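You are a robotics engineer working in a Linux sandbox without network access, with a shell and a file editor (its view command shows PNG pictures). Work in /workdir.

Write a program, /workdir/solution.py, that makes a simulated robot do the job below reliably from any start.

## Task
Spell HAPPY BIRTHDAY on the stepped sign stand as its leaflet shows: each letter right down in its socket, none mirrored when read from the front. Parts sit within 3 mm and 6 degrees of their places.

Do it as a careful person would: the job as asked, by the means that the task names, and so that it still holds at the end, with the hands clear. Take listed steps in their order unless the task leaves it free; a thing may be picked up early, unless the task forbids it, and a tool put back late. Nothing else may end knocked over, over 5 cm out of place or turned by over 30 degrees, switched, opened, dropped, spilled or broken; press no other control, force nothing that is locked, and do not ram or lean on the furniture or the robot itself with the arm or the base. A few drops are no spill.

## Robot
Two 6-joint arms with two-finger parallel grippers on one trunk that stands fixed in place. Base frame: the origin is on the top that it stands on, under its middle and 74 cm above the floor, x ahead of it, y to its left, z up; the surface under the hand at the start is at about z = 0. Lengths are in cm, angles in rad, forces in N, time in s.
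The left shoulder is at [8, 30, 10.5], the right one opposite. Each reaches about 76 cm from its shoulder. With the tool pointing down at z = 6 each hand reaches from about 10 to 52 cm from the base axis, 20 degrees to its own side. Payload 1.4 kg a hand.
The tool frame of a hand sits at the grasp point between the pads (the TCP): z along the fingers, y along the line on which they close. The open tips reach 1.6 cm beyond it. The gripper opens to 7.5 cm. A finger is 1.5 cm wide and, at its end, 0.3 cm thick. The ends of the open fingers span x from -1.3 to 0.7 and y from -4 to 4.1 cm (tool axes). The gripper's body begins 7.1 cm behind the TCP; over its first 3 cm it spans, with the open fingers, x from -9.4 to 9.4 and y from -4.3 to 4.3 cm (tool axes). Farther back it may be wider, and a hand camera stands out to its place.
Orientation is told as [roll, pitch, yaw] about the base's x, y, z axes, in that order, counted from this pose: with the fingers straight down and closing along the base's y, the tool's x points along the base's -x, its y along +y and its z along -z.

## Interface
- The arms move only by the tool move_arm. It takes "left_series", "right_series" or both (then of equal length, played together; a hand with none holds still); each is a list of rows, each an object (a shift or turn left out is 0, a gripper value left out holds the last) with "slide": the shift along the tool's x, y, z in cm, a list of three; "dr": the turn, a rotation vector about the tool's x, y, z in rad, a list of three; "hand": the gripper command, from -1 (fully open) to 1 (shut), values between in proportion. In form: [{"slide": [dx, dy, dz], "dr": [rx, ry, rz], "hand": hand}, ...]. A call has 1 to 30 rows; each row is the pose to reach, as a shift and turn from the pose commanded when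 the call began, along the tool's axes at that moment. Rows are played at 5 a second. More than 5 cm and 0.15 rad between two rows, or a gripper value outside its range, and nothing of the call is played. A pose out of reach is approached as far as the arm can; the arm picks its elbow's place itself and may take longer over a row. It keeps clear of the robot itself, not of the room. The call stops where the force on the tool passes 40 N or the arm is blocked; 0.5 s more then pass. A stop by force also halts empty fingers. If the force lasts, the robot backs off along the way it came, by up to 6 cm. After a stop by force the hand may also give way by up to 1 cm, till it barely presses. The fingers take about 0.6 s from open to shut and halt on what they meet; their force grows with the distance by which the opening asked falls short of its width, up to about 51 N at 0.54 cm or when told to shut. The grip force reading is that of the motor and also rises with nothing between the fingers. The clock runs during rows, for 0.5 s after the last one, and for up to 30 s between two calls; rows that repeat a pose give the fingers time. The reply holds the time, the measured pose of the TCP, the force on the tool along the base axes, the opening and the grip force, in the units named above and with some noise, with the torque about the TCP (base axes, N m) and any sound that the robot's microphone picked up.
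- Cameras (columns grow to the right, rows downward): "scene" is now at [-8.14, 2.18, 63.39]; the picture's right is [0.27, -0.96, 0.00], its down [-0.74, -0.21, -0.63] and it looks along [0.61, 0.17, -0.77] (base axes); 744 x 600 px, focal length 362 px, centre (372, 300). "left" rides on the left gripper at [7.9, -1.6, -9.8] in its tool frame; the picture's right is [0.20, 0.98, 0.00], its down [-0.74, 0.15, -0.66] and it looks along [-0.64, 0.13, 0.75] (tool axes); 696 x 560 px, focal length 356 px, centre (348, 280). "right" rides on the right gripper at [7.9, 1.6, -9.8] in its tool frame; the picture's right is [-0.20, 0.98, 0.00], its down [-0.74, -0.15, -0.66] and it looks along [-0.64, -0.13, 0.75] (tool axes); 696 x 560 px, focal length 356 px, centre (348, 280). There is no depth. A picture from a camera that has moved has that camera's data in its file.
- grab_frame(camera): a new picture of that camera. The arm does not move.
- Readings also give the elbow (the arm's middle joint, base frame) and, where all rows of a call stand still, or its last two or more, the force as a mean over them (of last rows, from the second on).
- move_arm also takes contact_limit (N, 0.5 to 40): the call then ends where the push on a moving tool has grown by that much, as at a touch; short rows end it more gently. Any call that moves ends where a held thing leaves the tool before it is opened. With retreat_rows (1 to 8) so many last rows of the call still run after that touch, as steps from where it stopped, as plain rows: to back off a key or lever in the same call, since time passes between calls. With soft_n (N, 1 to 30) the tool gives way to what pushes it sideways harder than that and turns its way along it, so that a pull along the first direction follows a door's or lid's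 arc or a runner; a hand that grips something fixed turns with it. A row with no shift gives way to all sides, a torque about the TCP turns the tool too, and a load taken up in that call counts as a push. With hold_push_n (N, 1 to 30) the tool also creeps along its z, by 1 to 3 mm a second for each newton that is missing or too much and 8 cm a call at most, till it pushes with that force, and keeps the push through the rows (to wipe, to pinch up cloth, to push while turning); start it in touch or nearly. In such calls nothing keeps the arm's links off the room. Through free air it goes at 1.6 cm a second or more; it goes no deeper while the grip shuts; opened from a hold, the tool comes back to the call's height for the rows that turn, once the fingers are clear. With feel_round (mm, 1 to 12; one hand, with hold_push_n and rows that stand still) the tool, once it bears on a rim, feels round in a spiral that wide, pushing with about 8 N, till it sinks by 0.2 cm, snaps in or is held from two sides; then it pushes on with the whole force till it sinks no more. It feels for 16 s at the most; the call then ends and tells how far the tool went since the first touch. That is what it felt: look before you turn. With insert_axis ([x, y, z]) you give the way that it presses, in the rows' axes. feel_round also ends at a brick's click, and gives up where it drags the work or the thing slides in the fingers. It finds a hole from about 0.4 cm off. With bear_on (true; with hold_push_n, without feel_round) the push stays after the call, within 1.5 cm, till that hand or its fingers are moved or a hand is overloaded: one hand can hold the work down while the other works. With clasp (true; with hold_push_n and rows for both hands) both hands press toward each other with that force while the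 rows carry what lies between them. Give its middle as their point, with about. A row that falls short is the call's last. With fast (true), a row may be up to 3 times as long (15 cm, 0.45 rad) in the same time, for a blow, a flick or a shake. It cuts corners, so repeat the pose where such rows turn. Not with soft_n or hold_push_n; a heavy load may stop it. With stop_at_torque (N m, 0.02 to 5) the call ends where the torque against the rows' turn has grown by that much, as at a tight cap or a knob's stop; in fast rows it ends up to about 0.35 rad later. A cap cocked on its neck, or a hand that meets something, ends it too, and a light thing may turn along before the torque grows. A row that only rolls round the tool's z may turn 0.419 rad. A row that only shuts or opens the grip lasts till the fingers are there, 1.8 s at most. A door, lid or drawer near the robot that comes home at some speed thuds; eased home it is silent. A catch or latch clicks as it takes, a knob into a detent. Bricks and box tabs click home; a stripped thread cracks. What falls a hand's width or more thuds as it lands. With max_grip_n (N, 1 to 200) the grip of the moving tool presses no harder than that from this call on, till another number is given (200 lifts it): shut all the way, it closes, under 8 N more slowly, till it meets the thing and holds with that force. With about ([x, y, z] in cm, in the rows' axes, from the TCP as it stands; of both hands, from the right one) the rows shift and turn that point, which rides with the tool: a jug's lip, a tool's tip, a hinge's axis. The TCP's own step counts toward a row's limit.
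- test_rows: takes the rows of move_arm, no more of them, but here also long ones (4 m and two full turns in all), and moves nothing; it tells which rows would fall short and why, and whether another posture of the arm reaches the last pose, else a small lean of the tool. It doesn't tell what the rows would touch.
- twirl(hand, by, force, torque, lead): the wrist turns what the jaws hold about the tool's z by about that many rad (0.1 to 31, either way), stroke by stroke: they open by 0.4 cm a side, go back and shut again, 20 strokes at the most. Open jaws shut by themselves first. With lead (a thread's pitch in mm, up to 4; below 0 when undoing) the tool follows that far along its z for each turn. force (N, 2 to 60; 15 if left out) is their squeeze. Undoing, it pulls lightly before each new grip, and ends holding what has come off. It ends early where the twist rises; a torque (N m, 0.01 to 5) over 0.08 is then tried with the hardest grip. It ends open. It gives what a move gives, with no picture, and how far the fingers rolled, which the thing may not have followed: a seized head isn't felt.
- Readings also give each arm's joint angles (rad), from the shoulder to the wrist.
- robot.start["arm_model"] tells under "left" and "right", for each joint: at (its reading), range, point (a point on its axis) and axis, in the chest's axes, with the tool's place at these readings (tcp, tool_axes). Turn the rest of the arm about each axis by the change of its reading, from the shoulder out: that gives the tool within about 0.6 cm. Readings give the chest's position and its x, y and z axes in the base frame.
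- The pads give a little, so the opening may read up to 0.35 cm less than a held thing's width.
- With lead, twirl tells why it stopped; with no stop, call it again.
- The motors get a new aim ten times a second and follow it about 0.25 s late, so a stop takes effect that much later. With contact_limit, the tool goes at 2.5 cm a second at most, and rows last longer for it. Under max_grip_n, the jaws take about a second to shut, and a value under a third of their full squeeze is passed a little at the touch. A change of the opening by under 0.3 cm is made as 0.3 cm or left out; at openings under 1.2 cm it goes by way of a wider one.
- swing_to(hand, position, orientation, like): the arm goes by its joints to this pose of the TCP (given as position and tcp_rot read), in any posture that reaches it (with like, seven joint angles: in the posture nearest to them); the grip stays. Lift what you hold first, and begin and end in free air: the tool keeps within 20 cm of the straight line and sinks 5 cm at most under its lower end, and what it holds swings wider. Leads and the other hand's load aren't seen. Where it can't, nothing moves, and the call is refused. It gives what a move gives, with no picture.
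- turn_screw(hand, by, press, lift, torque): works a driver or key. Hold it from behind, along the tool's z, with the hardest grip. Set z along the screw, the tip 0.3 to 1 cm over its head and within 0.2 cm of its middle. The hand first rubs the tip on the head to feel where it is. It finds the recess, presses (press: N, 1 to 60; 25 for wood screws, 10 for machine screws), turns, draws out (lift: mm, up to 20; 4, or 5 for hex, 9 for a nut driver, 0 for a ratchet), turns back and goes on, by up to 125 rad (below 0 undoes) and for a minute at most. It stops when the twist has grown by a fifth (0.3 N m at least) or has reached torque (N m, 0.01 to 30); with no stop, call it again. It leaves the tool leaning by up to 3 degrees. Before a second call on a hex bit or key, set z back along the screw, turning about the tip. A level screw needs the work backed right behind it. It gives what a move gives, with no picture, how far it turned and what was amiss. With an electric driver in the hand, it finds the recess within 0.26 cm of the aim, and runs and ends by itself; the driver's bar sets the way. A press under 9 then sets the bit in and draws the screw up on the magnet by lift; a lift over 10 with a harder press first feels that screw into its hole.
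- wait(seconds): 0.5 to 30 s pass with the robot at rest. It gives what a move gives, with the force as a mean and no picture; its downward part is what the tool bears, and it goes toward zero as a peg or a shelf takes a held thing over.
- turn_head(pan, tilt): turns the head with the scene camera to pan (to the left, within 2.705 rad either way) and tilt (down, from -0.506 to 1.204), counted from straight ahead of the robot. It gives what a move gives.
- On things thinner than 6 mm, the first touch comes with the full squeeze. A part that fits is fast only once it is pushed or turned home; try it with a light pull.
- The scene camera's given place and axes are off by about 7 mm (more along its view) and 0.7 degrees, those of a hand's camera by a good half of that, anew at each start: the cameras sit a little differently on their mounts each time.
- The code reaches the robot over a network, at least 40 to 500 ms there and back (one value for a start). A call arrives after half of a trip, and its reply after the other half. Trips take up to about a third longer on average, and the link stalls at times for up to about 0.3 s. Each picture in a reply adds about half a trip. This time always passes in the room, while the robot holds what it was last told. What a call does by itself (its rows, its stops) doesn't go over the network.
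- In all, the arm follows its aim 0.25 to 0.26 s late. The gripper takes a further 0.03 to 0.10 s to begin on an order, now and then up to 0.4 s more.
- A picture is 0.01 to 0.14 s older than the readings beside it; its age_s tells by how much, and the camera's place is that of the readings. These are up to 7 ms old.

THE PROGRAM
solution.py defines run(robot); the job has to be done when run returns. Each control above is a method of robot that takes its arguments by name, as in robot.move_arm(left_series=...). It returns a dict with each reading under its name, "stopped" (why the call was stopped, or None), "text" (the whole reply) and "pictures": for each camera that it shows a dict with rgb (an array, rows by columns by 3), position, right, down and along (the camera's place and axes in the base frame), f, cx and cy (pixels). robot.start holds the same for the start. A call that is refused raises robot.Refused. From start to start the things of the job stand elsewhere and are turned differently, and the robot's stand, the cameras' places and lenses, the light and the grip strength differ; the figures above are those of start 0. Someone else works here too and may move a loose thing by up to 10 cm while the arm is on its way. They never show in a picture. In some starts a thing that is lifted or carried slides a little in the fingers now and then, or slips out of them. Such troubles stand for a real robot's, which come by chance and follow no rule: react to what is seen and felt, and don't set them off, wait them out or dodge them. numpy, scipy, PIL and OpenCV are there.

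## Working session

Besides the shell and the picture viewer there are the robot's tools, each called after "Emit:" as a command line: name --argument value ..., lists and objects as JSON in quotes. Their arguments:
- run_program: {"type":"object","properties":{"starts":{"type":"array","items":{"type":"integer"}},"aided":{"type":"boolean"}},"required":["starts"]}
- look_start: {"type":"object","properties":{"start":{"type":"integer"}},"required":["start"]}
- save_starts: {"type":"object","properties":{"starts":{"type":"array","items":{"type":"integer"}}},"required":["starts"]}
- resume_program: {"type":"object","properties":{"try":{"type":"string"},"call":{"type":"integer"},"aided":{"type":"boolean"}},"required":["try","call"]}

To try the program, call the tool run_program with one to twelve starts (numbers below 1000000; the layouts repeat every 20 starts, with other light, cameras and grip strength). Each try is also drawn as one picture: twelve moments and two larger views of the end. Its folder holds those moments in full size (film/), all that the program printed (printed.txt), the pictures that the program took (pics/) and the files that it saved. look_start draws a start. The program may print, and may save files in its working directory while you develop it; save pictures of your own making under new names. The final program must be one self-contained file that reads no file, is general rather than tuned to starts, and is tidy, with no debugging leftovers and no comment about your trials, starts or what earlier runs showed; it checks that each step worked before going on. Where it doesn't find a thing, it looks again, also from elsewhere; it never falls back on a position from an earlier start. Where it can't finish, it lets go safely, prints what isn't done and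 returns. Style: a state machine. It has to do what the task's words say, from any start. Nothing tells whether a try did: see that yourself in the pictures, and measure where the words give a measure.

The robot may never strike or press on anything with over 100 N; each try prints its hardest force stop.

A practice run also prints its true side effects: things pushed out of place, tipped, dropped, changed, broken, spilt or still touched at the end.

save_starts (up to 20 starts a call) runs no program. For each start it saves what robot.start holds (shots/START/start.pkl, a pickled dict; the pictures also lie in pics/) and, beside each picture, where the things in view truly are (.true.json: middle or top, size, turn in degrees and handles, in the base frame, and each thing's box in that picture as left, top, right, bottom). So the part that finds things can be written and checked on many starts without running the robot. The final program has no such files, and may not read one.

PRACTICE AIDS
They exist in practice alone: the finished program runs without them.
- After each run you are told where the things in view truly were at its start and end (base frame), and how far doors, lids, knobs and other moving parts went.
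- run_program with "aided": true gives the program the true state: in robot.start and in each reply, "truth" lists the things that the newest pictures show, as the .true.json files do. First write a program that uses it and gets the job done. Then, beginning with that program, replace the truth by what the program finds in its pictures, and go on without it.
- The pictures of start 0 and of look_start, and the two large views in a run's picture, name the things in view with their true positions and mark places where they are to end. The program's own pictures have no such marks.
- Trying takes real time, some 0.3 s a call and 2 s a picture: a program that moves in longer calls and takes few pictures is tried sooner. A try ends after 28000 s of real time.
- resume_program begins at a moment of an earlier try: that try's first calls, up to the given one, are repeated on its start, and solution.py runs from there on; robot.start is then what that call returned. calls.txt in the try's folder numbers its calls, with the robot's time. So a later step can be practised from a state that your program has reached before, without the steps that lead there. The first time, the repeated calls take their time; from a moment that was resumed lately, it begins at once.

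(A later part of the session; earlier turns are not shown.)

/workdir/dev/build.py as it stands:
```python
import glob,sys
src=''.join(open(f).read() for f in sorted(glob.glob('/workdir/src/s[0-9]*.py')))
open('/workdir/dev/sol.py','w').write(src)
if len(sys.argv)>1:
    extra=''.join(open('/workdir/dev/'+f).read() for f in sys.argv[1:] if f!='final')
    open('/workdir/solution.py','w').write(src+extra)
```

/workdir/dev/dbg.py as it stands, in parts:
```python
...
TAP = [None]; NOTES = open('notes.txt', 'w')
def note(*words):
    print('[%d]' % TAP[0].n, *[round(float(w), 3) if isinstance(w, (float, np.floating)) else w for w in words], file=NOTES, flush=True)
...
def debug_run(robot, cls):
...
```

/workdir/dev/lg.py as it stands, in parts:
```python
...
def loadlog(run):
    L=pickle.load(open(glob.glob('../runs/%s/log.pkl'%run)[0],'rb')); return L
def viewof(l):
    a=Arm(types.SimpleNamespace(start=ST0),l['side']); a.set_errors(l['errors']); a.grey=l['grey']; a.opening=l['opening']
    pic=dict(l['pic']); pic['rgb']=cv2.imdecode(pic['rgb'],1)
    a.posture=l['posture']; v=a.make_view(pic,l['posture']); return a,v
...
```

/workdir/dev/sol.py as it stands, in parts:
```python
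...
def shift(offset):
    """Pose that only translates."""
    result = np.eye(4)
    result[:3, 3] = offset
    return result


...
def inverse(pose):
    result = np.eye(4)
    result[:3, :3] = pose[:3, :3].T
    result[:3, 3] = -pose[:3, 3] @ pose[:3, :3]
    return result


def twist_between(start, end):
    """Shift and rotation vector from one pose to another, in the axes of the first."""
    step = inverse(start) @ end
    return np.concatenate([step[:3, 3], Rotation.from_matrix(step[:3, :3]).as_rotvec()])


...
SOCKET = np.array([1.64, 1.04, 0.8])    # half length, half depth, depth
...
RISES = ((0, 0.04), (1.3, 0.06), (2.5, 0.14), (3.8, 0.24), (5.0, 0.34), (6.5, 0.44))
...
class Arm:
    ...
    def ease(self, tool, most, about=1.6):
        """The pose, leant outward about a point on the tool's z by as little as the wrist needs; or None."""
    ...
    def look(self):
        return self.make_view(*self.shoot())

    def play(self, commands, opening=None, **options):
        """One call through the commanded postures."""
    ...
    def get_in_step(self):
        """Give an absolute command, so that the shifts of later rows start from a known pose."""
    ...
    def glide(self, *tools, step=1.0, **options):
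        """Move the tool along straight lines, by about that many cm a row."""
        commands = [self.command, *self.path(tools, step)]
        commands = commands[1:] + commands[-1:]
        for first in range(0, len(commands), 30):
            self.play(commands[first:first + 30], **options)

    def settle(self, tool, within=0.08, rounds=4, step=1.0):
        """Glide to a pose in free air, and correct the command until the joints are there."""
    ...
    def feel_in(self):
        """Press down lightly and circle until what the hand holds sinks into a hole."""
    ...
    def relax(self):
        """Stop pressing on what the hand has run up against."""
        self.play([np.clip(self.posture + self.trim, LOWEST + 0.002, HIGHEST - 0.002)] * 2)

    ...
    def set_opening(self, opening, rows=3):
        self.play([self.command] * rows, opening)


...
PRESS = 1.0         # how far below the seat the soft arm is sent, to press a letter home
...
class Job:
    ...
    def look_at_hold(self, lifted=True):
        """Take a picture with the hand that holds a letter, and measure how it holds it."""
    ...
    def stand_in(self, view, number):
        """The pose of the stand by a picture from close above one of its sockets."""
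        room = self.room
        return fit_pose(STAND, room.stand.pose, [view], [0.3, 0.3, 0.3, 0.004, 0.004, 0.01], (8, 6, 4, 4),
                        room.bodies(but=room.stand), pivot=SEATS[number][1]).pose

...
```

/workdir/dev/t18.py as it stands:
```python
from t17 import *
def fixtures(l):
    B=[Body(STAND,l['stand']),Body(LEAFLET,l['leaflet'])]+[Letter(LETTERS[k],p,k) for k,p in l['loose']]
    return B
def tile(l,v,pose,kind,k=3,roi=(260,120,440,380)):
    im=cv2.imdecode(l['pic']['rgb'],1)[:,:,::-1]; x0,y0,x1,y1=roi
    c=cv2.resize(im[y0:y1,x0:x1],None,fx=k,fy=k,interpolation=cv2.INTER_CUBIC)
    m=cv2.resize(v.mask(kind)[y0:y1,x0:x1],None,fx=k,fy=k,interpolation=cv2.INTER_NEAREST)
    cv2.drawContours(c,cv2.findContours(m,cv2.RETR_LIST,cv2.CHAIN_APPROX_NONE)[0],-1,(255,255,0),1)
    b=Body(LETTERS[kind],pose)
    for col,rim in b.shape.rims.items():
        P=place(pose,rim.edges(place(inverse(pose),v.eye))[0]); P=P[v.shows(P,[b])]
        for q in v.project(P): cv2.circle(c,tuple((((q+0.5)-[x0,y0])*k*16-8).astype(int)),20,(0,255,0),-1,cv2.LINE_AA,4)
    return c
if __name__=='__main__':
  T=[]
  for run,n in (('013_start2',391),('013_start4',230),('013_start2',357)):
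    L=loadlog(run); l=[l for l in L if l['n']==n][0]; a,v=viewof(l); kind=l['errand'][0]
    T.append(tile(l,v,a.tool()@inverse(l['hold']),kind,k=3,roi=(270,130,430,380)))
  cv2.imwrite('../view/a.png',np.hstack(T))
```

Emit:
run_program --starts '[6,7,12,14,16,17]' --aided true

```text
start 6: the program ran to its end; ended at 825 s after 407 calls; force stops 0; side effects: signa is still touched; picture: runs/014_start6/film.png
truly, at the start (base frame, cm): birthday sign stand middle [45.3, 10.4, 3.4], turned -86.0 degrees; capital h sign letter middle [24.5, 2.1, 2.5], turned -112.0 degrees; capital a sign letter middle [31.5, 43.1, 2.5], turned 5.0 degrees; capital p sign letter middle [35.0, -3.0, 2.5], turned -3.0 degrees; capital p sign letter middle [43.6, 36.3, 2.5], turned -38.0 degrees; capital y sign letter middle [34.3, 25.8, 2.5], turned -17.0 degrees; capital b sign letter middle [38.8, -10.3, 2.5], turned -142.0 degrees; capital i sign letter middle [39.0, 33.5, 2.5], turned 98.0 degrees; capital r sign letter middle [33.4, 4.2, 2.5], turned -45.0 degrees; capital t sign letter middle [22.7, 12.1, 2.5], turned -91.0 degrees; capital h sign letter middle [53.0, -20.6, 2.5], turned -111.0 degrees; capital d sign letter middle [26.4, 30.6, 2.5], turned 50.0 degrees; capital a sign letter middle [41.6, -18.6, 2.5], turned -136.0 degrees; capital y sign letter middle [37.4, 41.4, 2.5], turned -61.0 degrees; eraser bar middle [38.0, -32.0, 2.8], turned 0.0 degrees; parts rest middle [40.0, -32.0, 1.0], turned -90.0 degrees
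truly, at the end (base frame, cm): birthday sign stand middle [45.3, 10.4, 3.4], turned -87.0 degrees; capital h sign letter middle [48.2, 18.6, 8.5], turned -87.0 degrees; capital a sign letter middle [49.8, 14.7, 7.5], turned -87.0 degrees; capital p sign letter middle [35.0, -3.0, 2.5], turned -3.0 degrees; capital p sign letter middle [43.6, 36.3, 2.5], turned -38.0 degrees; capital y sign letter middle [34.3, 25.8, 2.5], turned -17.0 degrees; capital b sign letter middle [38.8, -10.3, 2.5], turned -142.0 degrees; capital i sign letter middle [39.0, 33.5, 2.5], turned 98.0 degrees; capital r sign letter middle [33.4, 4.2, 2.5], turned -45.0 degrees; capital t sign letter middle [22.7, 12.1, 2.5], turned -91.0 degrees; capital h sign letter middle [53.0, -20.6, 2.5], turned -111.0 degrees; capital d sign letter middle [26.4, 30.6, 2.5], turned 50.0 degrees; capital a sign letter middle [47.3, 14.6, 14.3], turned 92.0 degrees; capital y sign letter middle [37.4, 41.4, 2.5], turned -61.0 degrees; birthday sign leaflet middle [63.9, 18.5, 13.3], turned -89.0 degrees
not done
calls 407 pictures 92 cpu 86

start 7: the program ran to its end; ended at 1543 s after 699 calls; force stops 0; side effects: none; picture: runs/014_start7/film.png
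truly, at the start (base frame, cm): birthday sign stand middle [44.2, 15.1, 3.4], turned -89.0 degrees; capital h sign letter middle [23.5, 2.4, 2.5], turned -107.0 degrees; capital a sign letter middle [21.6, 40.9, 2.5], turned 87.0 degrees; capital p sign letter middle [51.4, -5.8, 2.5], turned -124.0 degrees; capital p sign letter middle [46.8, 38.2, 2.5], turned -70.0 degrees; capital y sign letter middle [22.8, 17.1, 2.5], turned 11.0 degrees; capital b sign letter middle [39.1, -6.6, 2.5], turned -105.0 degrees; capital i sign letter middle [35.6, 36.4, 2.5], turned 90.0 degrees; capital r sign letter middle [34.5, 17.7, 2.5], turned 125.0 degrees; capital t sign letter middle [23.2, 12.2, 2.5], turned -135.0 degrees; capital h sign letter middle [34.3, -1.3, 2.5], turned -113.0 degrees; capital d sign letter middle [40.0, 44.0, 2.5], turned 19.0 degrees; capital a sign letter middle [41.5, -17.4, 2.5], turned 179.0 degrees; capital y sign letter middle [51.5, 51.3, 2.5], turned 64.0 degrees; eraser bar middle [38.0, -27.0, 2.8], turned 0.0 degrees; parts rest middle [40.0, -27.0, 1.0], turned -90.0 degrees
truly, at the end (base frame, cm): birthday sign stand middle [44.3, 15.1, 3.4], turned -89.0 degrees; capital p sign letter middle [47.6, 11.2, 8.5], turned -89.0 degrees; capital p sign letter middle [47.6, 15.2, 8.5], turned -89.0 degrees; capital y sign letter middle [22.8, 17.1, 2.5], turned 11.0 degrees; capital t sign letter middle [23.2, 12.2, 2.5], turned -135.0 degrees; capital h sign letter middle [34.3, -1.3, 2.5], turned -113.0 degrees; capital d sign letter middle [40.0, 44.0, 2.5], turned 19.0 degrees; capital a sign letter middle [41.5, -17.4, 2.5], turned 179.0 degrees; capital y sign letter middle [47.7, 7.2, 8.5], turned -89.0 degrees; screen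 panel middle [47.0, -27.0, 2.0], turned -90.0 degrees; parts rest middle [40.0, -27.0, 1.0], turned -90.0 degrees; eraser bar middle [38.0, -27.0, 2.8], turned 0.0 degrees; birthday sign leaflet middle [62.2, 20.9, 13.3], turned -91.0 degrees; drawing stylus middle [30.9, -27.0, 2.1], turned -90.0 degrees; square shape stamp middle [49.5, -39.0, 1.1], turned -62.0 degrees; triangle shape stamp middle [49.8, -45.2, 1.1], turned -43.0 degrees
not done
calls 699 pictures 213 cpu 126

start 12: the program ran to its end; ended at 1080 s after 538 calls; force stops 1, the hardest at 40 N; side effects: signa is still touched; picture: runs/014_start12/film.png
truly, at the start (base frame, cm): birthday sign stand middle [42.6, 21.7, 3.4], turned -95.0 degrees; capital h sign letter middle [28.5, 9.0, 2.5], turned -93.0 degrees; capital a sign letter middle [25.5, 39.1, 2.5], turned -110.0 degrees; capital p sign letter middle [46.8, 0.1, 2.5], turned -160.0 degrees; capital p sign letter middle [40.8, 48.8, 2.5], turned -27.0 degrees; capital y sign letter middle [27.8, 29.8, 2.5], turned -7.0 degrees; capital b sign letter middle [36.5, 0.2, 2.5], turned -107.0 degrees; capital i sign letter middle [32.3, 47.2, 2.5], turned 115.0 degrees; capital r sign letter middle [26.8, 25.3, 2.5], turned -9.0 degrees; capital t sign letter middle [25.7, 14.7, 2.5], turned -129.0 degrees; capital h sign letter middle [53.4, -6.9, 2.5], turned -81.0 degrees; capital d sign letter middle [38.6, 43.4, 2.5], turned 58.0 degrees; capital a sign letter middle [41.7, -5.0, 2.5], turned 166.0 degrees; capital y sign letter middle [52.7, 51.8, 2.5], turned -39.0 degrees; eraser bar middle [38.0, -22.0, 2.8], turned 0.0 degrees; parts rest middle [40.0, -22.0, 1.0], turned -90.0 degrees
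truly, at the end (base frame, cm): birthday sign stand middle [43.4, 22.0, 3.4], turned -92.0 degrees; capital h sign letter middle [47.0, 29.9, 8.5], turned -92.0 degrees; capital a sign letter middle [46.8, 25.9, 8.5], turned 88.0 degrees; capital p sign letter middle [46.8, 0.1, 2.5], turned -160.0 degrees; capital y sign letter middle [27.8, 29.8, 2.5], turned -7.0 degrees; capital b sign letter middle [36.5, 0.2, 2.5], turned -107.0 degrees; capital r sign letter middle [26.8, 25.3, 2.5], turned -9.0 degrees; capital t sign letter middle [25.7, 14.7, 2.5], turned -129.0 degrees; capital h sign letter middle [53.4, -6.9, 2.5], turned -81.0 degrees; capital d sign letter middle [38.6, 43.4, 2.5], turned 58.0 degrees; capital a sign letter middle [46.6, 26.1, 17.4], turned 85.0 degrees; birthday sign leaflet middle [61.7, 23.4, 13.3], turned -92.0 degrees
not done
calls 538 pictures 121 cpu 73

start 14: the program ran to its end; ended at 797 s after 377 calls; force stops 0; side effects: signh is still touched; picture: runs/014_start14/film.png
truly, at the start (base frame, cm): birthday sign stand middle [37.8, 18.3, 3.4], turned -87.0 degrees; capital h sign letter middle [23.9, 0.4, 2.5], turned -75.0 degrees; capital a sign letter middle [29.0, 48.1, 2.5], turned 86.0 degrees; capital p sign letter middle [40.0, -6.6, 2.5], turned -101.0 degrees; capital p sign letter middle [44.1, 40.5, 2.5], turned -72.0 degrees; capital y sign letter middle [24.0, 27.9, 2.5], turned -149.0 degrees; capital b sign letter middle [31.6, -6.9, 2.5], turned -75.0 degrees; capital i sign letter middle [31.4, 41.1, 2.5], turned 96.0 degrees; capital r sign letter middle [26.1, 15.8, 2.5], turned -163.0 degrees; capital t sign letter middle [21.9, 6.7, 2.5], turned -144.0 degrees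; capital h sign letter middle [32.2, -15.2, 2.5], turned -58.0 degrees; capital d sign letter middle [20.1, 36.6, 2.5], turned 119.0 degrees; capital a sign letter middle [24.0, -14.0, 2.5], turned -29.0 degrees; capital y sign letter middle [37.7, 45.1, 2.5], turned -59.0 degrees; screen panel middle [42.0, -27.0, 2.0], turned -90.0 degrees; eraser bar middle [33.0, -27.0, 2.8], turned 0.0 degrees
truly, at the end (base frame, cm): birthday sign stand middle [37.8, 18.3, 3.4], turned -87.0 degrees; capital h sign letter middle [42.2, 26.5, 7.6], turned -88.0 degrees; capital p sign letter middle [40.0, -6.6, 2.5], turned -101.0 degrees; capital p sign letter middle [44.1, 40.5, 2.5], turned -72.0 degrees; capital y sign letter middle [24.0, 27.9, 2.5], turned -149.0 degrees; capital b sign letter middle [31.6, -6.9, 2.5], turned -75.0 degrees; capital i sign letter middle [31.4, 41.1, 2.5], turned 96.0 degrees; capital r sign letter middle [26.1, 15.8, 2.5], turned -163.0 degrees; capital t sign letter middle [21.9, 6.7, 2.5], turned -144.0 degrees; capital h sign letter middle [41.0, 25.6, 14.9], turned 92.0 degrees; capital d sign letter middle [20.1, 36.6, 2.5], turned 119.0 degrees; capital a sign letter middle [24.0, -14.0, 2.5], turned -29.0 degrees; capital y sign letter middle [37.7, 45.1, 2.5], turned -59.0 degrees; birthday sign leaflet middle [57.4, 14.5, 13.3], turned -91.0 degrees
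not done
calls 377 pictures 97 cpu 59

start 16: the program ran to its end; ended at 939 s after 457 calls; force stops 0; side effects: signh is still touched; picture: runs/014_start16/film.png
truly, at the start (base frame, cm): birthday sign stand middle [40.8, 13.0, 3.4], turned -91.0 degrees; capital h sign letter middle [30.1, -10.6, 2.5], turned -96.0 degrees; capital a sign letter middle [25.6, 37.6, 2.5], turned 56.0 degrees; capital p sign letter middle [34.5, -17.7, 2.5], turned 88.0 degrees; capital p sign letter middle [50.8, 35.9, 2.5], turned -31.0 degrees; capital y sign letter middle [22.2, 22.9, 2.5], turned -177.0 degrees; capital b sign letter middle [37.1, -8.3, 2.5], turned -96.0 degrees; capital i sign letter middle [34.5, 33.7, 2.5], turned 121.0 degrees; capital r sign letter middle [25.0, 12.1, 2.5], turned 130.0 degrees; capital t sign letter middle [31.0, -2.9, 2.5], turned -96.0 degrees; capital h sign letter middle [46.8, -19.3, 2.5], turned -89.0 degrees; capital d sign letter middle [22.6, 32.0, 2.5], turned 12.0 degrees; capital a sign letter middle [23.0, -12.1, 2.5], turned -179.0 degrees; capital y sign letter middle [36.7, 43.4, 2.5], turned -44.0 degrees; screen panel middle [42.0, -32.0, 2.0], turned -90.0 degrees; eraser bar middle [33.0, -32.0, 2.8], turned 0.0 degrees
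truly, at the end (base frame, cm): birthday sign stand middle [40.8, 13.0, 3.4], turned -91.0 degrees; capital h sign letter middle [46.1, 20.9, 7.5], turned -90.0 degrees; capital a sign letter middle [25.6, 37.6, 2.5], turned 56.0 degrees; capital p sign letter middle [34.5, -17.7, 2.5], turned 88.0 degrees; capital p sign letter middle [50.8, 35.9, 2.5], turned -31.0 degrees; capital y sign letter middle [22.2, 22.9, 2.5], turned -177.0 degrees; capital b sign letter middle [37.1, -8.3, 2.5], turned -96.0 degrees; capital i sign letter middle [34.5, 33.7, 2.5], turned 121.0 degrees; capital r sign letter middle [25.0, 12.1, 2.5], turned 130.0 degrees; capital t sign letter middle [31.0, -2.9, 2.5], turned -96.0 degrees; capital h sign letter middle [45.0, 21.9, 14.7], turned 90.0 degrees; capital d sign letter middle [22.6, 32.0, 2.5], turned 12.0 degrees; capital a sign letter middle [23.0, -12.1, 2.5], turned -179.0 degrees; capital y sign letter middle [36.7, 43.4, 2.5], turned -44.0 degrees; birthday sign leaflet middle [59.0, 10.6, 13.3], turned -91.0 degrees
not done
calls 457 pictures 118 cpu 69

start 17: the program ran to its end; ended at 754 s after 374 calls; force stops 0; side effects: signa is still touched; picture: runs/014_start17/film.png
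truly, at the start (base frame, cm): birthday sign stand middle [42.4, 13.2, 3.4], turned -91.0 degrees; capital h sign letter middle [17.4, 4.9, 2.5], turned -54.0 degrees; capital a sign letter middle [22.4, 35.0, 2.5], turned 68.0 degrees; capital p sign letter middle [40.2, -15.6, 2.5], turned -64.0 degrees; capital p sign letter middle [44.6, 36.5, 2.5], turned -44.0 degrees; capital y sign letter middle [33.1, 25.4, 2.5], turned 80.0 degrees; capital b sign letter middle [39.7, -8.9, 2.5], turned -123.0 degrees; capital i sign letter middle [36.3, 36.4, 2.5], turned 113.0 degrees; capital r sign letter middle [30.5, 11.3, 2.5], turned 162.0 degrees; capital t sign letter middle [27.7, 2.5, 2.5], turned 152.0 degrees; capital h sign letter middle [43.0, -21.3, 2.5], turned -96.0 degrees; capital d sign letter middle [19.5, 18.4, 2.5], turned 68.0 degrees; capital a sign letter middle [31.3, -5.6, 2.5], turned 143.0 degrees; capital y sign letter middle [45.5, 42.9, 2.5], turned 71.0 degrees; eraser bar middle [38.0, -32.0, 2.8], turned 0.0 degrees; parts rest middle [40.0, -32.0, 1.0], turned -90.0 degrees
truly, at the end (base frame, cm): birthday sign stand middle [42.4, 13.2, 3.4], turned -91.0 degrees; capital h sign letter middle [45.8, 21.1, 8.5], turned -91.0 degrees; capital a sign letter middle [46.1, 17.0, 17.6], turned -91.0 degrees; capital p sign letter middle [40.2, -15.6, 2.5], turned -64.0 degrees; capital p sign letter middle [44.6, 36.5, 2.5], turned -44.0 degrees; capital y sign letter middle [33.1, 25.4, 2.5], turned 80.0 degrees; capital b sign letter middle [39.7, -8.9, 2.5], turned -123.0 degrees; capital i sign letter middle [36.3, 36.4, 2.5], turned 113.0 degrees; capital r sign letter middle [30.5, 11.3, 2.5], turned 162.0 degrees; capital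 t sign letter middle [27.7, 2.5, 2.5], turned 152.0 degrees; capital h sign letter middle [43.0, -21.3, 2.5], turned -96.0 degrees; capital d sign letter middle [19.5, 18.4, 2.5], turned 68.0 degrees; capital a sign letter middle [45.8, 17.1, 8.5], turned 89.0 degrees; birthday sign leaflet middle [60.5, 10.3, 13.3], turned -92.0 degrees
not done
calls 374 pictures 84 cpu 53
```

```bash
cd /workdir/runs; for s in 6 14 17 12; do echo == $s; grep -v -E "new |search|halted" 014_start$s/notes.txt | head -22 | cut -c1-150; done
```

```text
== 6
[45] calibration 16 16 1.065
[46] errand 0 H left 12 0 0.495 0.656
[56]   hold 81 77 125 [ 0.058 -0.035 -0.062  0.004 -0.001 -0.003] 
[59]   hold 62 72 125 [ 0.011 -0.005 -0.027 -0.001 -0.001  0.001] 
[62]   hold 66 89 127 [-0.123 -0.002 -0.175  0.01  -0.034 -0.003] MOVED
[68]   push [ 0.024 -0.029  1.375 -0.006  0.004 -0.   ] [ 0.054 -0.004 -0.114 -0.008  0.004  0.001]
[69]   hold 49 48 93 [ 0.017 -0.008 -0.005 -0.002  0.001  0.001] 
[69]   seen [-0.023 -0.024 -0.046 -0.009  0.004  0.002] [ 5.2 -1.1  5.3]
[73]   seat 0 H [0.85, 0.58, 0.85] [ 0.014 -0.008  0.069 -0.004 -0.003  0.018]
[73] errand 1 A left 4 1 1.204 0.821
[82]   hold 93 93 101 [-0.005  0.035  0.008 -0.006 -0.    -0.005] 
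[86]   hold 55 57 101 [ 0.001  0.004 -0.013 -0.001  0.    -0.002] 
[90]   hold 17 22 53 [ 0.006 -0.01   0.015  0.001  0.     0.002] 
[95]   push [ 0.046  0.037  1.163  0.003 -0.004 -0.004] [-0.092 -0.06   0.01   0.01  -0.004 -0.001]
[97]   felt [ 0.01  -0.035 -0.066  0.028 -0.001  0.009]
[98]   hold 8 15 33 [-0.042  0.041 -0.166  0.002  0.001 -0.   ] MOVED
[98]   seen [-0.071  0.051 -0.093  0.028 -0.001  0.013] [ 2.9  0.7 12.8]
[102]   seat 1 A [0.18, 0.18, 0.18] [ 0.002  0.     0.212  0.     0.001 -0.   ]
[106]   seat 1 A [0.68, 0.79, 0.68] [ 0.006  0.     0.445 -0.003  0.004 -0.001]
[106] errand 1 A left 19 1 1.892 0.3
[108] pick: not shown
[192] errand 1 A right 3 None 3.205 0.972
== 14
[45] calibration 16 16 0.972
[47] errand 0 H left 10 0 0.167 0.985
[57]   hold 59 57 103 [ 0.076 -0.038 -0.002  0.008 -0.    -0.006] 
[60]   hold 62 65 102 [ 0.025  0.019  0.006  0.002 -0.001 -0.007] 
[63]   hold 86 86 103 [ 0.017  0.004  0.021  0.    -0.001  0.003] 
[69]   push [ 0.004 -0.046  1.187 -0.002  0.001  0.002] [ 0.181 -0.064  0.059 -0.007 -0.003  0.004]
[71]   felt [ 0.176 -0.098  0.031  0.002 -0.004  0.015]
[72]   hold 46 47 76 [-0.009  0.01   0.002  0.002  0.    -0.004] 
[72]   seen [ 0.068  0.043  0.098  0.003 -0.006  0.011] [ 2.4 -0.5 11.9]
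[76]   seat 0 H [0.36, 0.4, 0.36] [ 0.029 -0.082  0.345  0.008 -0.002 -0.018]
[79]   seat 0 H [0.71, 0.67, 0.71] [-0.017 -0.02   0.335  0.003  0.005  0.003]
[79] errand 0 H left 10 0 0.277 0.3
[81] pick: not shown
[185] errand 0 H left 12 0 0.373 0.95
[196]   hold 70 76 117 [ 0.113 -0.029  0.038  0.01  -0.     0.004] 
[200]   hold 53 66 118 [ 0.128  0.01  -0.07   0.01  -0.07  -0.006] MOVED
[207]   hold 63 66 118 [-0.004  0.006  0.009  0.003  0.     0.002] 
[212]   FAILED [-0.103 -0.321  2.09  -0.031  0.001 -0.003]
[214]   hold 53 54 118 [-0.019 -0.014 -0.002 -0.001 -0.    -0.001] 
[221]   hold 54 58 119 [ 0.005 -0.014 -0.004 -0.003 -0.     0.004] 
[226]   FAILED [ 0.009  0.103  2.092 -0.018 -0.001 -0.001]
[227] divert True
== 17
[47] calibration 16 16 0.788
[48] errand 0 H left 10 0 0.207 0.378
[58]   hold 90 88 107 [ 0.075 -0.026 -0.027  0.008 -0.    -0.003] 
[61]   hold 65 73 107 [ 0.013  0.007 -0.005 -0.    -0.001 -0.005] 
[64]   hold 81 85 108 [ 0.016 -0.     0.012  0.001 -0.001  0.003] 
[67]   push [-0.035 -0.043  1.13   0.001 -0.002  0.001] [ 0.158 -0.03  -0.003 -0.011 -0.001  0.002]
[68]   hold 41 41 81 [-0.017 -0.005  0.    -0.001  0.    -0.   ] 
[68]   seen [ 0.039  0.014  0.084 -0.011 -0.     0.003] [ 4.  -1.3  7.9]
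[72]   seat 0 H [0.88, 0.61, 0.88] [ 0.045  0.034  0.119 -0.001 -0.007  0.001]
[72] errand 1 A left 10 1 0.644 0.446
[84]   hold 75 74 97 [ 0.036  0.001 -0.022  0.015 -0.     0.001] 
[87]   hold 61 68 98 [ 0.016  0.004  0.007  0.002 -0.001 -0.001] 
[91]   hold 34 36 61 [ 0.003 -0.011  0.003 -0.003 -0.    -0.   ] 
[97]   push [-0.046 -0.007  1.038  0.005 -0.001  0.001] [ 0.097 -0.036  0.044 -0.015  0.001  0.003]
[99]   felt [ 0.026 -0.098 -0.109 -0.018  0.003  0.015]
[100]   hold 16 16 34 [-0.    -0.036  0.005  0.001 -0.     0.001] 
[100]   seen [ 0.05  -0.029  0.087 -0.016  0.003  0.019] [-4.7  2.5 11.4]
[104]   seat 1 A [0.41, 0.37, 0.41] [ 0.003 -0.083  0.188 -0.015 -0.004  0.005]
[107]   seat 1 A [0.63, 0.69, 0.63] [-0.005  0.001  0.378  0.004 -0.006  0.002]
[107] errand 1 A left 11 1 0.851 0.3
[109] pick: not shown
[174] errand 1 A left 3 1 0.644 0.333
== 12
[46] calibration 16 16 0.987
[47] errand 0 H left 10 0 0.912 0.692
[57]   hold 69 69 104 [-0.008 -0.023  0.036  0.006  0.001 -0.004] 
[61]   hold 89 89 104 [ 0.014  0.007  0.006  0.001 -0.001 -0.003] 
[64]   hold 89 89 104 [-0.003 -0.006 -0.005 -0.    -0.     0.002] 
[68]   push [-0.016 -0.005  1.132  0.002  0.001  0.002] [ 0.034 -0.081  0.043  0.012 -0.003 -0.002]
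[70]   felt [ 0.185  0.014 -0.023  0.016 -0.004 -0.003]
[71]   hold 58 60 78 [-0.011  0.003 -0.002  0.001  0.001  0.   ] 
[71]   seen [ 0.025  0.052  0.111  0.016 -0.005 -0.002] [ 2.9  0.2 14.5]
[75]   seat 0 H [0.3, 0.3, 0.3] [-0.003 -0.002  0.253 -0.001 -0.002 -0.002]
[78]   seat 0 H [0.78, 0.78, 0.78] [-0.046 -0.007  0.457 -0.01   0.019  0.004]
[78] errand 0 H left 1 0 1.681 0.3
[91]   hold 30 38 91 [-0.086  0.013 -0.015  0.004 -0.001 -0.   ] 
[93]   hold 64 68 101 [ 0.036 -0.04  -0.021 -0.009 -0.007 -0.004] 
[95]   hold 62 72 92 [ 0.019 -0.    -0.026 -0.001 -0.005  0.   ] 
[98]   hold 68 74 88 [ 0.008  0.01  -0.027  0.002 -0.004  0.002] 
[103]   push [-0.007 -0.015  1.182 -0.003  0.002 -0.001] [-0.141  0.03   1.108  0.026  0.011 -0.004]
[105]   felt [-0.437  0.157  0.805  0.024  0.051  0.007]
[106]   hold 67 71 103 [ 0.017 -0.001 -0.029  0.001 -0.004  0.002] 
[106]   seen [-0.528  0.077  0.9    0.026  0.048  0.002] [-1.1 -2.6 13.1]
[106]   FAILED [-0.007 -0.015  1.182 -0.003  0.002 -0.001]
[110]   hold 67 71 99 [ 0.015 -0.006 -0.024 -0.    -0.003  0.004] 
```

```bash
cd /workdir/dev; cat > t21.py <<'E'
from t18 import *
ims=[]
for run,ns in (('014_start14',(72,76,79,81)),('014_start17',(100,104,107,109))):
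    L=loadlog(run); row=[]
    for n in ns:
        l=[l for l in L if l['n']==n][0]; a,v=viewof(l)
        print(run,n,[(t['name'][8],t['centre'],t['tilt']) for t in l['truth'] if 'letter' in t['name'] and t['centre'][2]>3],a.opening)
        row.append(cv2.imdecode(l['pic']['rgb'],1)[40:400,180:530,::-1])
    ims.append(np.hstack(row))
cv2.imwrite('../view/a.png',np.vstack(ims))
E
python t21.py; sed -n 69,78p ../runs/014_start14/calls.txt
```

```text
014_start14 72 [('h', [40.7, 26.5, 8.5], 0)] 1.25
014_start14 76 [('h', [41.1, 26.5, 8.7], 13)] 2.24
014_start14 79 [('h', [41.1, 26.5, 8.7], 13)] 7.5
014_start14 81 [('h', [41.1, 26.5, 8.7], 13)] 2.94
014_start17 100 [('h', [45.8, 21.1, 8.5], 0), ('a', [45.7, 17.1, 8.5], 1)] 1.25
014_start17 104 [('h', [45.8, 21.1, 8.5], 0), ('a', [46.1, 17.1, 8.6], 9)] 2.23
014_start17 107 [('h', [45.8, 21.1, 8.5], 0), ('a', [46.1, 17.1, 8.6], 9)] 7.48
014_start17 109 [('h', [45.8, 21.1, 8.5], 0), ('a', [46.1, 17.1, 8.6], 9)] 3.02
69 160.6 s move_arm
70 161.8 s move_arm
71 179.4 s move_arm
72 179.7 s grab_frame
73 181.4 s move_arm
74 183.2 s move_arm
75 185.7 s move_arm
76 186.0 s grab_frame
77 187.6 s swing_to
78 192.4 s move_arm
```

View /workdir/view/a.png

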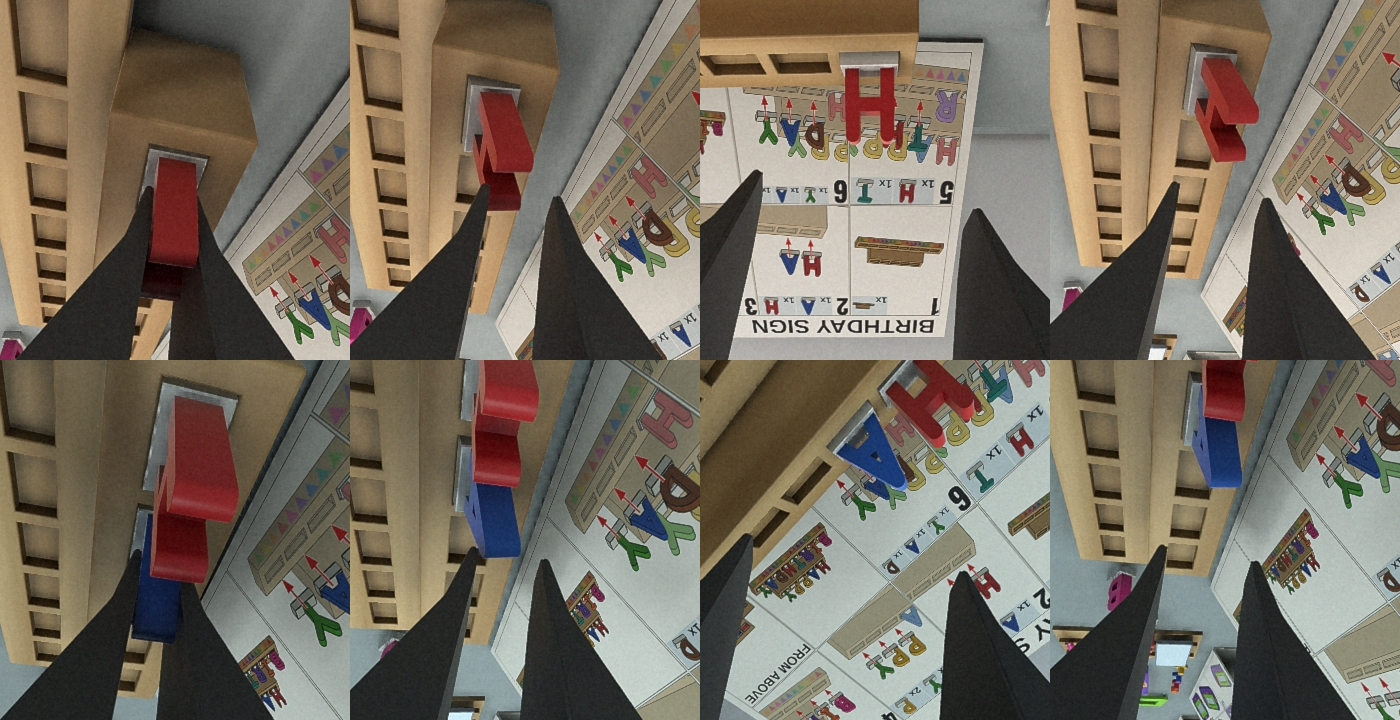

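```bash
cd /workdir/dev; cat > exp6.py <<'E'

class Exp(Job):
    def rel(self, tag):
        arm = self.errand.arm
        note('   ', tag, twist_between(self.seatpose, arm.tool() @ inverse(self.h)), 'cmd', twist_between(self.seatpose, arm.tool(arm.command) @ inverse(self.h)), arm.force, arm.opening)
    def insert(self):
        errand = self.errand; arm = errand.arm
        over = lambda rise: arm.ease(shift(rise * Z) @ seat @ self.held.hold, 0.08, about=3.4)
        seat = self.seatpose = self.stand_in(self.look_at_hold(), errand.seat) @ errand.target; self.h = self.held.hold
        note('axes', seat[:2, 1], arm.side)
        arm.settle(over(SOCKET[2] + 0.35), 0.07); self.rel('hover'); trim = arm.trim
        arm.glide(over(-PRESS), step=0.2); self.rel('push')
        arm.relax(); self.rel('relax')
        arm.feel_in(); self.rel('felt'); note(TAP[0].last['text'][:400].replace('\n', ' | ') if errand.seat == 0 else TAP[0].last['stopped'])
        arm.play([arm.command] * 3); self.rel('rest')
        if errand.seat % 2 == 0:
            arm.get_in_step(); self.rel('in step')
        arm.set_opening(3.2, 4); self.rel('open')
        self.held = None; letter = errand.letter
        letter.pose, letter.range = self.room.stand.pose @ errand.target, 20.0
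        self.room.seated[errand.seat] = letter
        tool = arm.tool()
        for rise, lean in RISES[1:4]:
            pose = arm.ease(shift(rise * Z) @ tool, lean + 0.04)
            if pose is not None: arm.glide(pose, step=1.3); self.rel('up')
        arm.rise(); arm.look()
        note([(t['name'][8], t['centre'], t['tilt']) for t in TAP[0].truth if 'letter' in t['name'] and t['centre'][2] > 3])
        return self.choose if errand.seat < 3 else None
def run(robot):
    debug_run(robot, Exp)
E
python build.py dbg.py exp6.py
```

```text
(no output)
```

Emit:
run_program --starts '[14]' --aided true

```text
start 14: the program ran to its end; ended at 401 s after 179 calls; force stops 0; side effects: none; picture: runs/015_start14/film.png
truly, at the start (base frame, cm): birthday sign stand middle [37.8, 18.3, 3.4], turned -87.0 degrees; capital h sign letter middle [23.9, 0.4, 2.5], turned -75.0 degrees; capital a sign letter middle [29.0, 48.1, 2.5], turned 86.0 degrees; capital p sign letter middle [40.0, -6.6, 2.5], turned -101.0 degrees; capital p sign letter middle [44.1, 40.5, 2.5], turned -72.0 degrees; capital y sign letter middle [24.0, 27.9, 2.5], turned -149.0 degrees; capital b sign letter middle [31.6, -6.9, 2.5], turned -75.0 degrees; capital i sign letter middle [31.4, 41.1, 2.5], turned 96.0 degrees; capital r sign letter middle [26.1, 15.8, 2.5], turned -163.0 degrees; capital t sign letter middle [21.9, 6.7, 2.5], turned -144.0 degrees; capital h sign letter middle [32.2, -15.2, 2.5], turned -58.0 degrees; capital d sign letter middle [20.1, 36.6, 2.5], turned 119.0 degrees; capital a sign letter middle [24.0, -14.0, 2.5], turned -29.0 degrees; capital y sign letter middle [37.7, 45.1, 2.5], turned -59.0 degrees; screen panel middle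 [42.0, -27.0, 2.0], turned -90.0 degrees; eraser bar middle [33.0, -27.0, 2.8], turned 0.0 degrees
truly, at the end (base frame, cm): birthday sign stand middle [37.8, 18.3, 3.4], turned -87.0 degrees; capital h sign letter middle [40.7, 26.5, 8.5], turned -88.0 degrees; capital a sign letter middle [40.9, 22.7, 8.8], turned -86.0 degrees; capital p sign letter middle [47.1, 13.3, 1.7], turned -168.0 degrees; capital p sign letter middle [41.0, 18.5, 8.5], turned -87.0 degrees; capital y sign letter middle [24.0, 27.9, 2.5], turned -149.0 degrees; capital b sign letter middle [31.6, -6.9, 2.5], turned -75.0 degrees; capital r sign letter middle [26.1, 15.8, 2.5], turned -163.0 degrees; capital t sign letter middle [21.9, 6.7, 2.5], turned -144.0 degrees; capital h sign letter middle [32.2, -15.2, 2.5], turned -58.0 degrees; capital a sign letter middle [24.0, -14.0, 2.5], turned -29.0 degrees; birthday sign leaflet middle [57.4, 14.5, 13.3], turned -91.0 degrees; screen panel middle [42.0, -27.0, 2.0], turned -90.0 degrees; parts rest middle [35.0, -27.0, 1.0], turned -90.0 degrees; eraser bar middle [33.0, -27.0, 2.8], turned 0.0 degrees
calls 179 pictures 36 cpu 23
```

```bash
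cd /workdir/runs; grep -v -E "new |search|hold" 015_start14/notes.txt | cut -c1-420
```

```text
[45] calibration 16 16 1.036
[47] errand 0 H left 10 0 0.167 0.99
[63] axes [-0.999 -0.043] left
[68]     hover [ 0.007 -0.028  1.082  0.001 -0.001 -0.001] cmd [ 0.075 -0.19   1.322 -0.008 -0.002 -0.003] [2.1 0.1 0.4] 1.23
[69]     push [ 0.198 -0.035  0.131 -0.012 -0.005  0.   ] cmd [ 0.07  -0.202 -0.829 -0.008 -0.002 -0.003] [ 2.  -1.2  7.5] 1.23
[70]     relax [ 0.235 -0.049  0.19  -0.013 -0.007  0.001] cmd [ 0.27  -0.234  0.305 -0.021 -0.007 -0.002] [ 1.2 -0.7  0.9] 1.23
[71]     felt [ 0.235 -0.107  0.085 -0.022 -0.009  0.009] cmd [ 0.235 -0.107  0.085 -0.022 -0.009  0.009] [ 2.9 -0.8 11.8] 1.23
[71] clock: 178.2 | left_position: [40.5, 26.91, 9.58] | left_tcp_rot: [0.0, -0.099, -1.469] | left_force: [2.9, -0.8, 11.8] | left_mean force: [-1.69, -0.29, 10.58] | left_moment: [-0.18, 0.19, -0.11] | left_gripper_width: 1.23 | left_grip_force: 57.9 | left_joint angles: [0.166, 0.305, 0.0, 1.574, 1.237, 1.475, -1.302] | left_elbow: [15.78, 28.4, 35.7] | right_position: [18.21, -48.98, 45.97] | right_tcp_rot: [0.00
[72]     rest [ 0.157 -0.102  0.074 -0.022 -0.01   0.007] cmd [ 0.235 -0.107  0.085 -0.022 -0.009  0.009] [-1.  -0.2 11.1] 1.23
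[73]     in step [ 0.149 -0.041  0.204 -0.022 -0.01   0.007] cmd [ 0.157 -0.102  0.074 -0.022 -0.01   0.007] [1.  0.2 1. ] 1.23
[74]     open [ 0.159 -0.042  0.194 -0.022 -0.01   0.007] cmd [ 0.157 -0.102  0.074 -0.022 -0.01   0.007] [ 0.6 -0.4  1.4] 3.14
[75]     up [ 0.202 -0.006  1.32  -0.018 -0.012  0.006] cmd [ 0.16  -0.038  1.494 -0.022 -0.01   0.007] [-2.3 -0.2 -1.4] 3.14
[76]     up [ 0.17   0.053  2.419 -0.017 -0.012  0.006] cmd [ 0.161 -0.038  2.694 -0.022 -0.01   0.007] [-1.1  0.3 -1.7] 3.14
[77]     up [ 0.145  0.019  3.852 -0.02  -0.012  0.006] cmd [ 0.162 -0.038  3.995 -0.022 -0.01   0.007] [-1.5  0.7 -1.9] 3.14
[79] [('h', [40.7, 26.5, 8.5], 0)]
[79] errand 1 A left 3 1 0.567 0.979
[97] axes [0.999 0.042] left
[102]     hover [ 0.072  0.06   1.43   0.004 -0.003  0.001] cmd [ 0.117  0.038  1.455  0.004 -0.004  0.001] [-9.3  2.4 -3.1] 1.25
[103]     push [ 0.099  0.127  0.749  0.022 -0.01   0.002] cmd [ 0.123  0.06  -0.696  0.004 -0.004  0.001] [ 2.  -0.7  7.5] 1.25
[104]     relax [ 0.099  0.008  0.808  0.02  -0.011  0.001] cmd [ 0.218  0.173  1.056  0.027 -0.014  0.003] [-1.8  0.5 -2.4] 1.25
[105]     felt [ 0.188  0.283  0.752  0.057 -0.005  0.021] cmd [ 0.188  0.283  0.752  0.057 -0.005  0.021] [-2.4  0.1 10.5] 1.25
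[105] None
[106]     rest [ 0.231  0.287  0.754  0.059 -0.006  0.021] cmd [ 0.188  0.283  0.752  0.057 -0.005  0.021] [-1.8  1.1 10.9] 1.25
[107]     open [ 0.389  0.403 -0.676  0.034 -0.008  0.021] cmd [ 0.188  0.283  0.752  0.057 -0.005  0.021] [ 1.1 -0.4  5.3] 3.14
[108]     up [ 0.389  0.392 -0.72   0.018 -0.005  0.006] cmd [ 0.389  0.4    0.624  0.034 -0.008  0.021] [-4.5  0.   2.4] 3.14
[109]     up [ 0.589  0.546  0.063  0.019 -0.011  0.003] cmd [ 0.39   0.401  1.824  0.034 -0.008  0.021] [-4.5  1.  -0.6] 3.14
[110]     up [ 0.586  0.567  0.892  0.007 -0.008  0.002] cmd [ 0.39   0.401  3.124  0.034 -0.008  0.021] [-1.6  0.2 -1. ] 3.14
[112] [('h', [40.7, 26.5, 8.5], 0), ('a', [40.9, 22.7, 8.8], 17)]
[112] errand 2 P left 4 2 0.456 0.388
[131] axes [0.999 0.042] left
[136]     hover [-0.126  0.02   1.229  0.002  0.003  0.001] cmd [ 0.085  0.032  1.186 -0.002  0.003 -0.003] [-8.   0.1 -3.8] 1.26
[137]     push [-0.057  0.021  0.011  0.002  0.001  0.003] cmd [ 0.085  0.04  -0.966 -0.002  0.003 -0.003] [ 4.3 -0.8  7. ] 1.26
[138]     relax [-0.066  0.042  0.071  0.002  0.001  0.003] cmd [ 0.029  0.061  0.047 -0.     0.004 -0.   ] [1.1 0.8 0.1] 1.26
[139]     felt [-0.012  0.042 -0.059  0.004  0.015  0.016] cmd [-0.012  0.042 -0.059  0.004  0.015  0.016] [-0.9  2.  12.6] 1.26
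[139] None
[140]     rest [-0.002  0.042 -0.049  0.004  0.015  0.016] cmd [-0.012  0.042 -0.059  0.004  0.015  0.016] [-2.9  2.2 13.2] 1.26
[141]     in step [-0.151  0.068  0.061  0.003  0.015  0.017] cmd [-0.002  0.042 -0.049  0.004  0.015  0.016] [-2.1  0.8 -0.7] 1.26
[142]     open [-0.072  0.035  0.071  0.004  0.015  0.015] cmd [-0.002  0.042 -0.049  0.004  0.015  0.016] [-0.6  1.   0.2] 3.16
[143]     up [-0.104  0.082  1.14   0.003  0.015  0.017] cmd [-0.072  0.032  1.371  0.004  0.015  0.015] [-0.1  0.3 -1.3] 3.16
[144]     up [-0.105 -0.001  2.267 -0.     0.017  0.016] cmd [-0.071  0.032  2.571  0.004  0.015  0.015] [-1.6  0.5 -0.5] 3.16
[145]     up [-0.031  0.017  3.61   0.002  0.015  0.015] cmd [-0.069  0.031  3.871  0.004  0.015  0.015] [-7.4  2.4 -4. ] 3.16
[147] [('h', [40.7, 26.5, 8.5], 0), ('a', [40.9, 22.7, 8.8], 17), ('p', [41.0, 18.5, 8.5], 0)]
[147] errand 3 P left 4 3 0.668 0.437
[166] axes [0.999 0.045] left
[169]     hover [-0.    -0.022  1.114 -0.001  0.003 -0.004] cmd [ 0.128  0.005  1.345  0.008 -0.007 -0.005] [ 1.3 -1.   0.6] 1.26
[170]     push [-0.025  0.017  0.008  0.011 -0.005  0.   ] cmd [ 0.128  0.01  -0.805  0.008 -0.007 -0.005] [ 3.6 -0.7  4.9] 1.26
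[171]     relax [-0.055  0.024  0.049  0.013 -0.005 -0.001] cmd [ 0.104  0.027  0.204  0.019 -0.013 -0.005] [0.6 0.2 0.6] 1.26
[172]     felt [ 0.071  0.045 -0.092  0.002  0.     0.002] cmd [ 0.071  0.045 -0.092  0.002  0.     0.002] [-4.4  2.4  9.7] 1.26
[172] None
[173]     rest [ 0.072  0.056 -0.092  0.002  0.     0.   ] cmd [ 0.071  0.045 -0.092  0.002  0.     0.002] [-5.3  2.6  9.7] 1.26
[174]     open [ 0.355  0.655 -0.655  0.022 -0.01  -0.01 ] cmd [ 0.071  0.045 -0.092  0.002  0.     0.002] [-5.3  2.8  7.1] 3.18
[175]     up [ 0.355  0.682 -0.639  0.018 -0.01  -0.009] cmd [ 0.355  0.652  0.644  0.022 -0.01  -0.01 ] [-4.9  2.2  1.9] 3.18
[176]     up [ 0.692  1.19   0.075  0.033 -0.021 -0.011] cmd [ 0.356  0.653  1.844  0.022 -0.01  -0.01 ] [-7.4  2.8 -1.2] 3.16
[177]     up [ 0.809  1.45   0.847  0.028 -0.017 -0.012] cmd [ 0.358  0.654  3.144  0.022 -0.01  -0.01 ] [-3.3  1.7 -0.4] 3.16
[179] [('h', [40.7, 26.5, 8.5], 0), ('a', [40.9, 22.7, 8.8], 17), ('p', [41.0, 18.5, 8.5], 0)]
```

```bash
cd /workdir/runs; cat > ../dev/t22.py <<'E'
import re,sys,glob,numpy as np
np.set_printoptions(precision=2,suppress=True,linewidth=200)
rows=[]
for d in sys.argv[1:]:
    f=glob.glob(d+'/notes.txt') or glob.glob(d+'/printed.txt')
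    for line in open(f[0]):
        V=[np.array(x.split(),float) for x in re.findall(r'\[([-0-9. e]+)\]',line)[1:]] if ('push' in line or 'felt' in line) else []
        if ' errand ' in line: w=line.split(); cur=(d[-2:],w[2],w[3],w[4][0],w[5])
        if '  push' in line: rows.append([cur,V[0],V[1],None])
        if '  felt' in line and rows: rows[-1][3]=V[0]
ok=[r for r in rows if r[2][2]<0.25]
print(len(rows),'pushes',len(ok),'sank at once; felt ok',sum(r[3] is not None and r[3][2]<0.25 for r in rows if r[2][2]>=0.25))
print('ok z',np.sort([r[2][2] for r in ok]))
print('ok xy',np.abs([r[2][:2] for r in ok]).mean(0))
for r in rows:
    if r[2][2]>=0.25: print(*r[0],r[1][:3],r[2][:4],r[3] if r[3] is None else r[3])
E
python ../dev/t22.py 013_start* 014_start7
```

```text
58 pushes 27 sank at once; felt ok 19
ok z [-0.26 -0.2  -0.18 -0.17 -0.14 -0.13 -0.12 -0.12 -0.11 -0.11 -0.09 -0.08 -0.08 -0.06 -0.05 -0.05 -0.05 -0.02 -0.01  0.    0.01  0.01  0.03  0.03  0.07  0.13  0.23]
ok xy [0.08 0.05]
t2 1 A l 3 [0.01 0.01 1.13] [0.01 0.07 0.46 0.02] [-0.22  0.07 -0.04  0.02  0.01  0.04]
t2 3 P l 4 [0.   0.05 1.16] [0.08 0.03 0.4  0.02] [ 0.11  0.01 -0.12  0.05 -0.01  0.05]
t2 5 B l 3 [ 0.03 -0.13  1.05] [-0.    0.12  0.34  0.01] [-0.03  0.11 -0.18  0.01  0.    0.03]
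t2 6 I l 10 [-0.04  0.07  1.21] [-0.05  0.2   0.61  0.02] [0.04 0.59 0.59 0.1  0.04 0.01]
t3 1 A l 10 [ 0.04 -0.01  1.13] [-0.02 -0.12  0.6  -0.03] [-0.16 -0.09  0.14 -0.05  0.04  0.01]
t3 2 P l 4 [-0.03  0.13  1.16] [-0.05  0.01  0.58  0.01] [ 0.24  0.12  0.33  0.09 -0.08  0.02]
t3 2 P l 4 [ 0.06 -0.02  1.19] [0.22 0.08 0.48 0.02] [ 0.3   0.12  0.26 -0.   -0.04  0.03]
t3 2 P r 13 [-0.01 -0.02  1.16] [-0.21  0.08  0.71  0.02] [-0.84  0.06  0.05  0.03  0.08  0.01]
t3 3 P l 4 [-0.01  0.02  1.04] [0.19 0.12 0.28 0.02] [ 0.32  0.17 -0.33  0.04 -0.04  0.03]
t3 5 B l 5 [-0.02 -0.04  1.13] [0.06 0.18 0.56 0.01] [ 0.18  0.22  0.38  0.04 -0.04  0.02]
t3 5 B l 5 [0.   0.   1.14] [0.05 0.03 0.54 0.01] [ 0.16  0.18 -0.09 -0.03 -0.04  0.08]
t3 6 I l 23 [ 0.02 -0.02  1.16] [-0.01 -0.09  0.47 -0.01] [-0.01 -0.18  0.41 -0.06 -0.03 -0.01]
t3 7 R l 16 [-0.02  0.05  1.28] [0.11 0.21 0.42 0.01] [ 0.2   0.08 -0.12  0.01 -0.01  0.  ]
t3 10 D r 11 [ 0.01 -0.03  1.15] [-0.01 -0.05  0.62  0.01] [-0.31  0.15 -0.05  0.03  0.05 -0.02]
t3 11 A r 3 [-0.01  0.03  1.  ] [-0.04  0.1   0.6  -0.01] [ 0.17 -0.18 -0.08 -0.04  0.01 -0.03]
t4 0 H l 3 [-0.04  0.01  1.12] [0.   0.21 0.73 0.02] [0.14 0.31 0.63 0.1  0.01 0.01]
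t4 1 A r 6 [ 0.29 -0.3   1.79] [ 0.25 -0.22  0.7  -0.02] [ 0.65 -0.6   0.62 -0.15 -0.23  0.06]
t4 3 P l 4 [-0.04 -0.08  1.27] [0.15 0.11 0.46 0.02] [0.19 0.17 0.26 0.03 0.01 0.04]
t5 2 P l 3 [-0.06  0.01  1.1 ] [-0.    0.1   0.3   0.02] [-0.04  0.11 -0.17  0.03 -0.01  0.02]
t5 3 P r 12 [-0.07  0.12  1.21] [0.05 0.01 0.6  0.01] [ 0.04  0.06  0.09  0.    0.01 -0.  ]
t5 5 B l 3 [-0.02 -0.03  1.09] [-0.04  0.22  0.58  0.01] [-0.16  0.04 -0.03  0.    0.01  0.02]
t5 6 I l 3 [ 0.02 -0.01  1.09] [-0.01 -0.08  0.62 -0.02] [ 0.07  0.11  0.12  0.01 -0.02 -0.  ]
t5 7 R l 16 [ 0.02 -0.03  1.21] [ 0.05 -0.05  0.55  0.  ] [0.15 0.13 0.35 0.01 0.   0.02]
t5 7 R l 16 [-0.   -0.03  1.19] [-0.    0.15  0.38  0.01] [-0.07  0.14 -0.16 -0.01  0.    0.04]
t5 8 T l 10 [-0.04 -0.06  1.3 ] [ 0.01 -0.08  0.46 -0.01] [ 0.05  0.01 -0.06 -0.01 -0.    0.01]
t7 0 H l 4 [-0.03 -0.02  1.11] [0.02 0.19 0.7  0.03] [0.26 0.32 0.56 0.1  0.   0.01]
t7 0 H l 4 [ 0.02 -0.01  1.16] [0.01 0.1  0.35 0.01] [ 0.26 -0.   -0.2   0.04 -0.01  0.01]
t7 2 P l 4 [-0.01 -0.05  1.13] [-0.04 -0.02  0.54  0.02] [-0.03 -0.09 -0.13  0.05 -0.    0.02]
t7 6 I l 3 [-0.01 -0.09  1.12] [ 0.02 -0.19  0.7  -0.02] [ 0.01 -0.43  0.62 -0.08  0.01 -0.02]
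t7 7 R l 10 [-0.02 -0.07  1.12] [0.08 0.14 0.74 0.02] [ 0.02  0.37  0.67  0.08 -0.02 -0.01]
t7 7 R l 10 [ 0.04 -0.09  1.2 ] [0.04 0.05 0.54 0.01] [ 0.03  0.01 -0.08  0.02 -0.01 -0.02]
```

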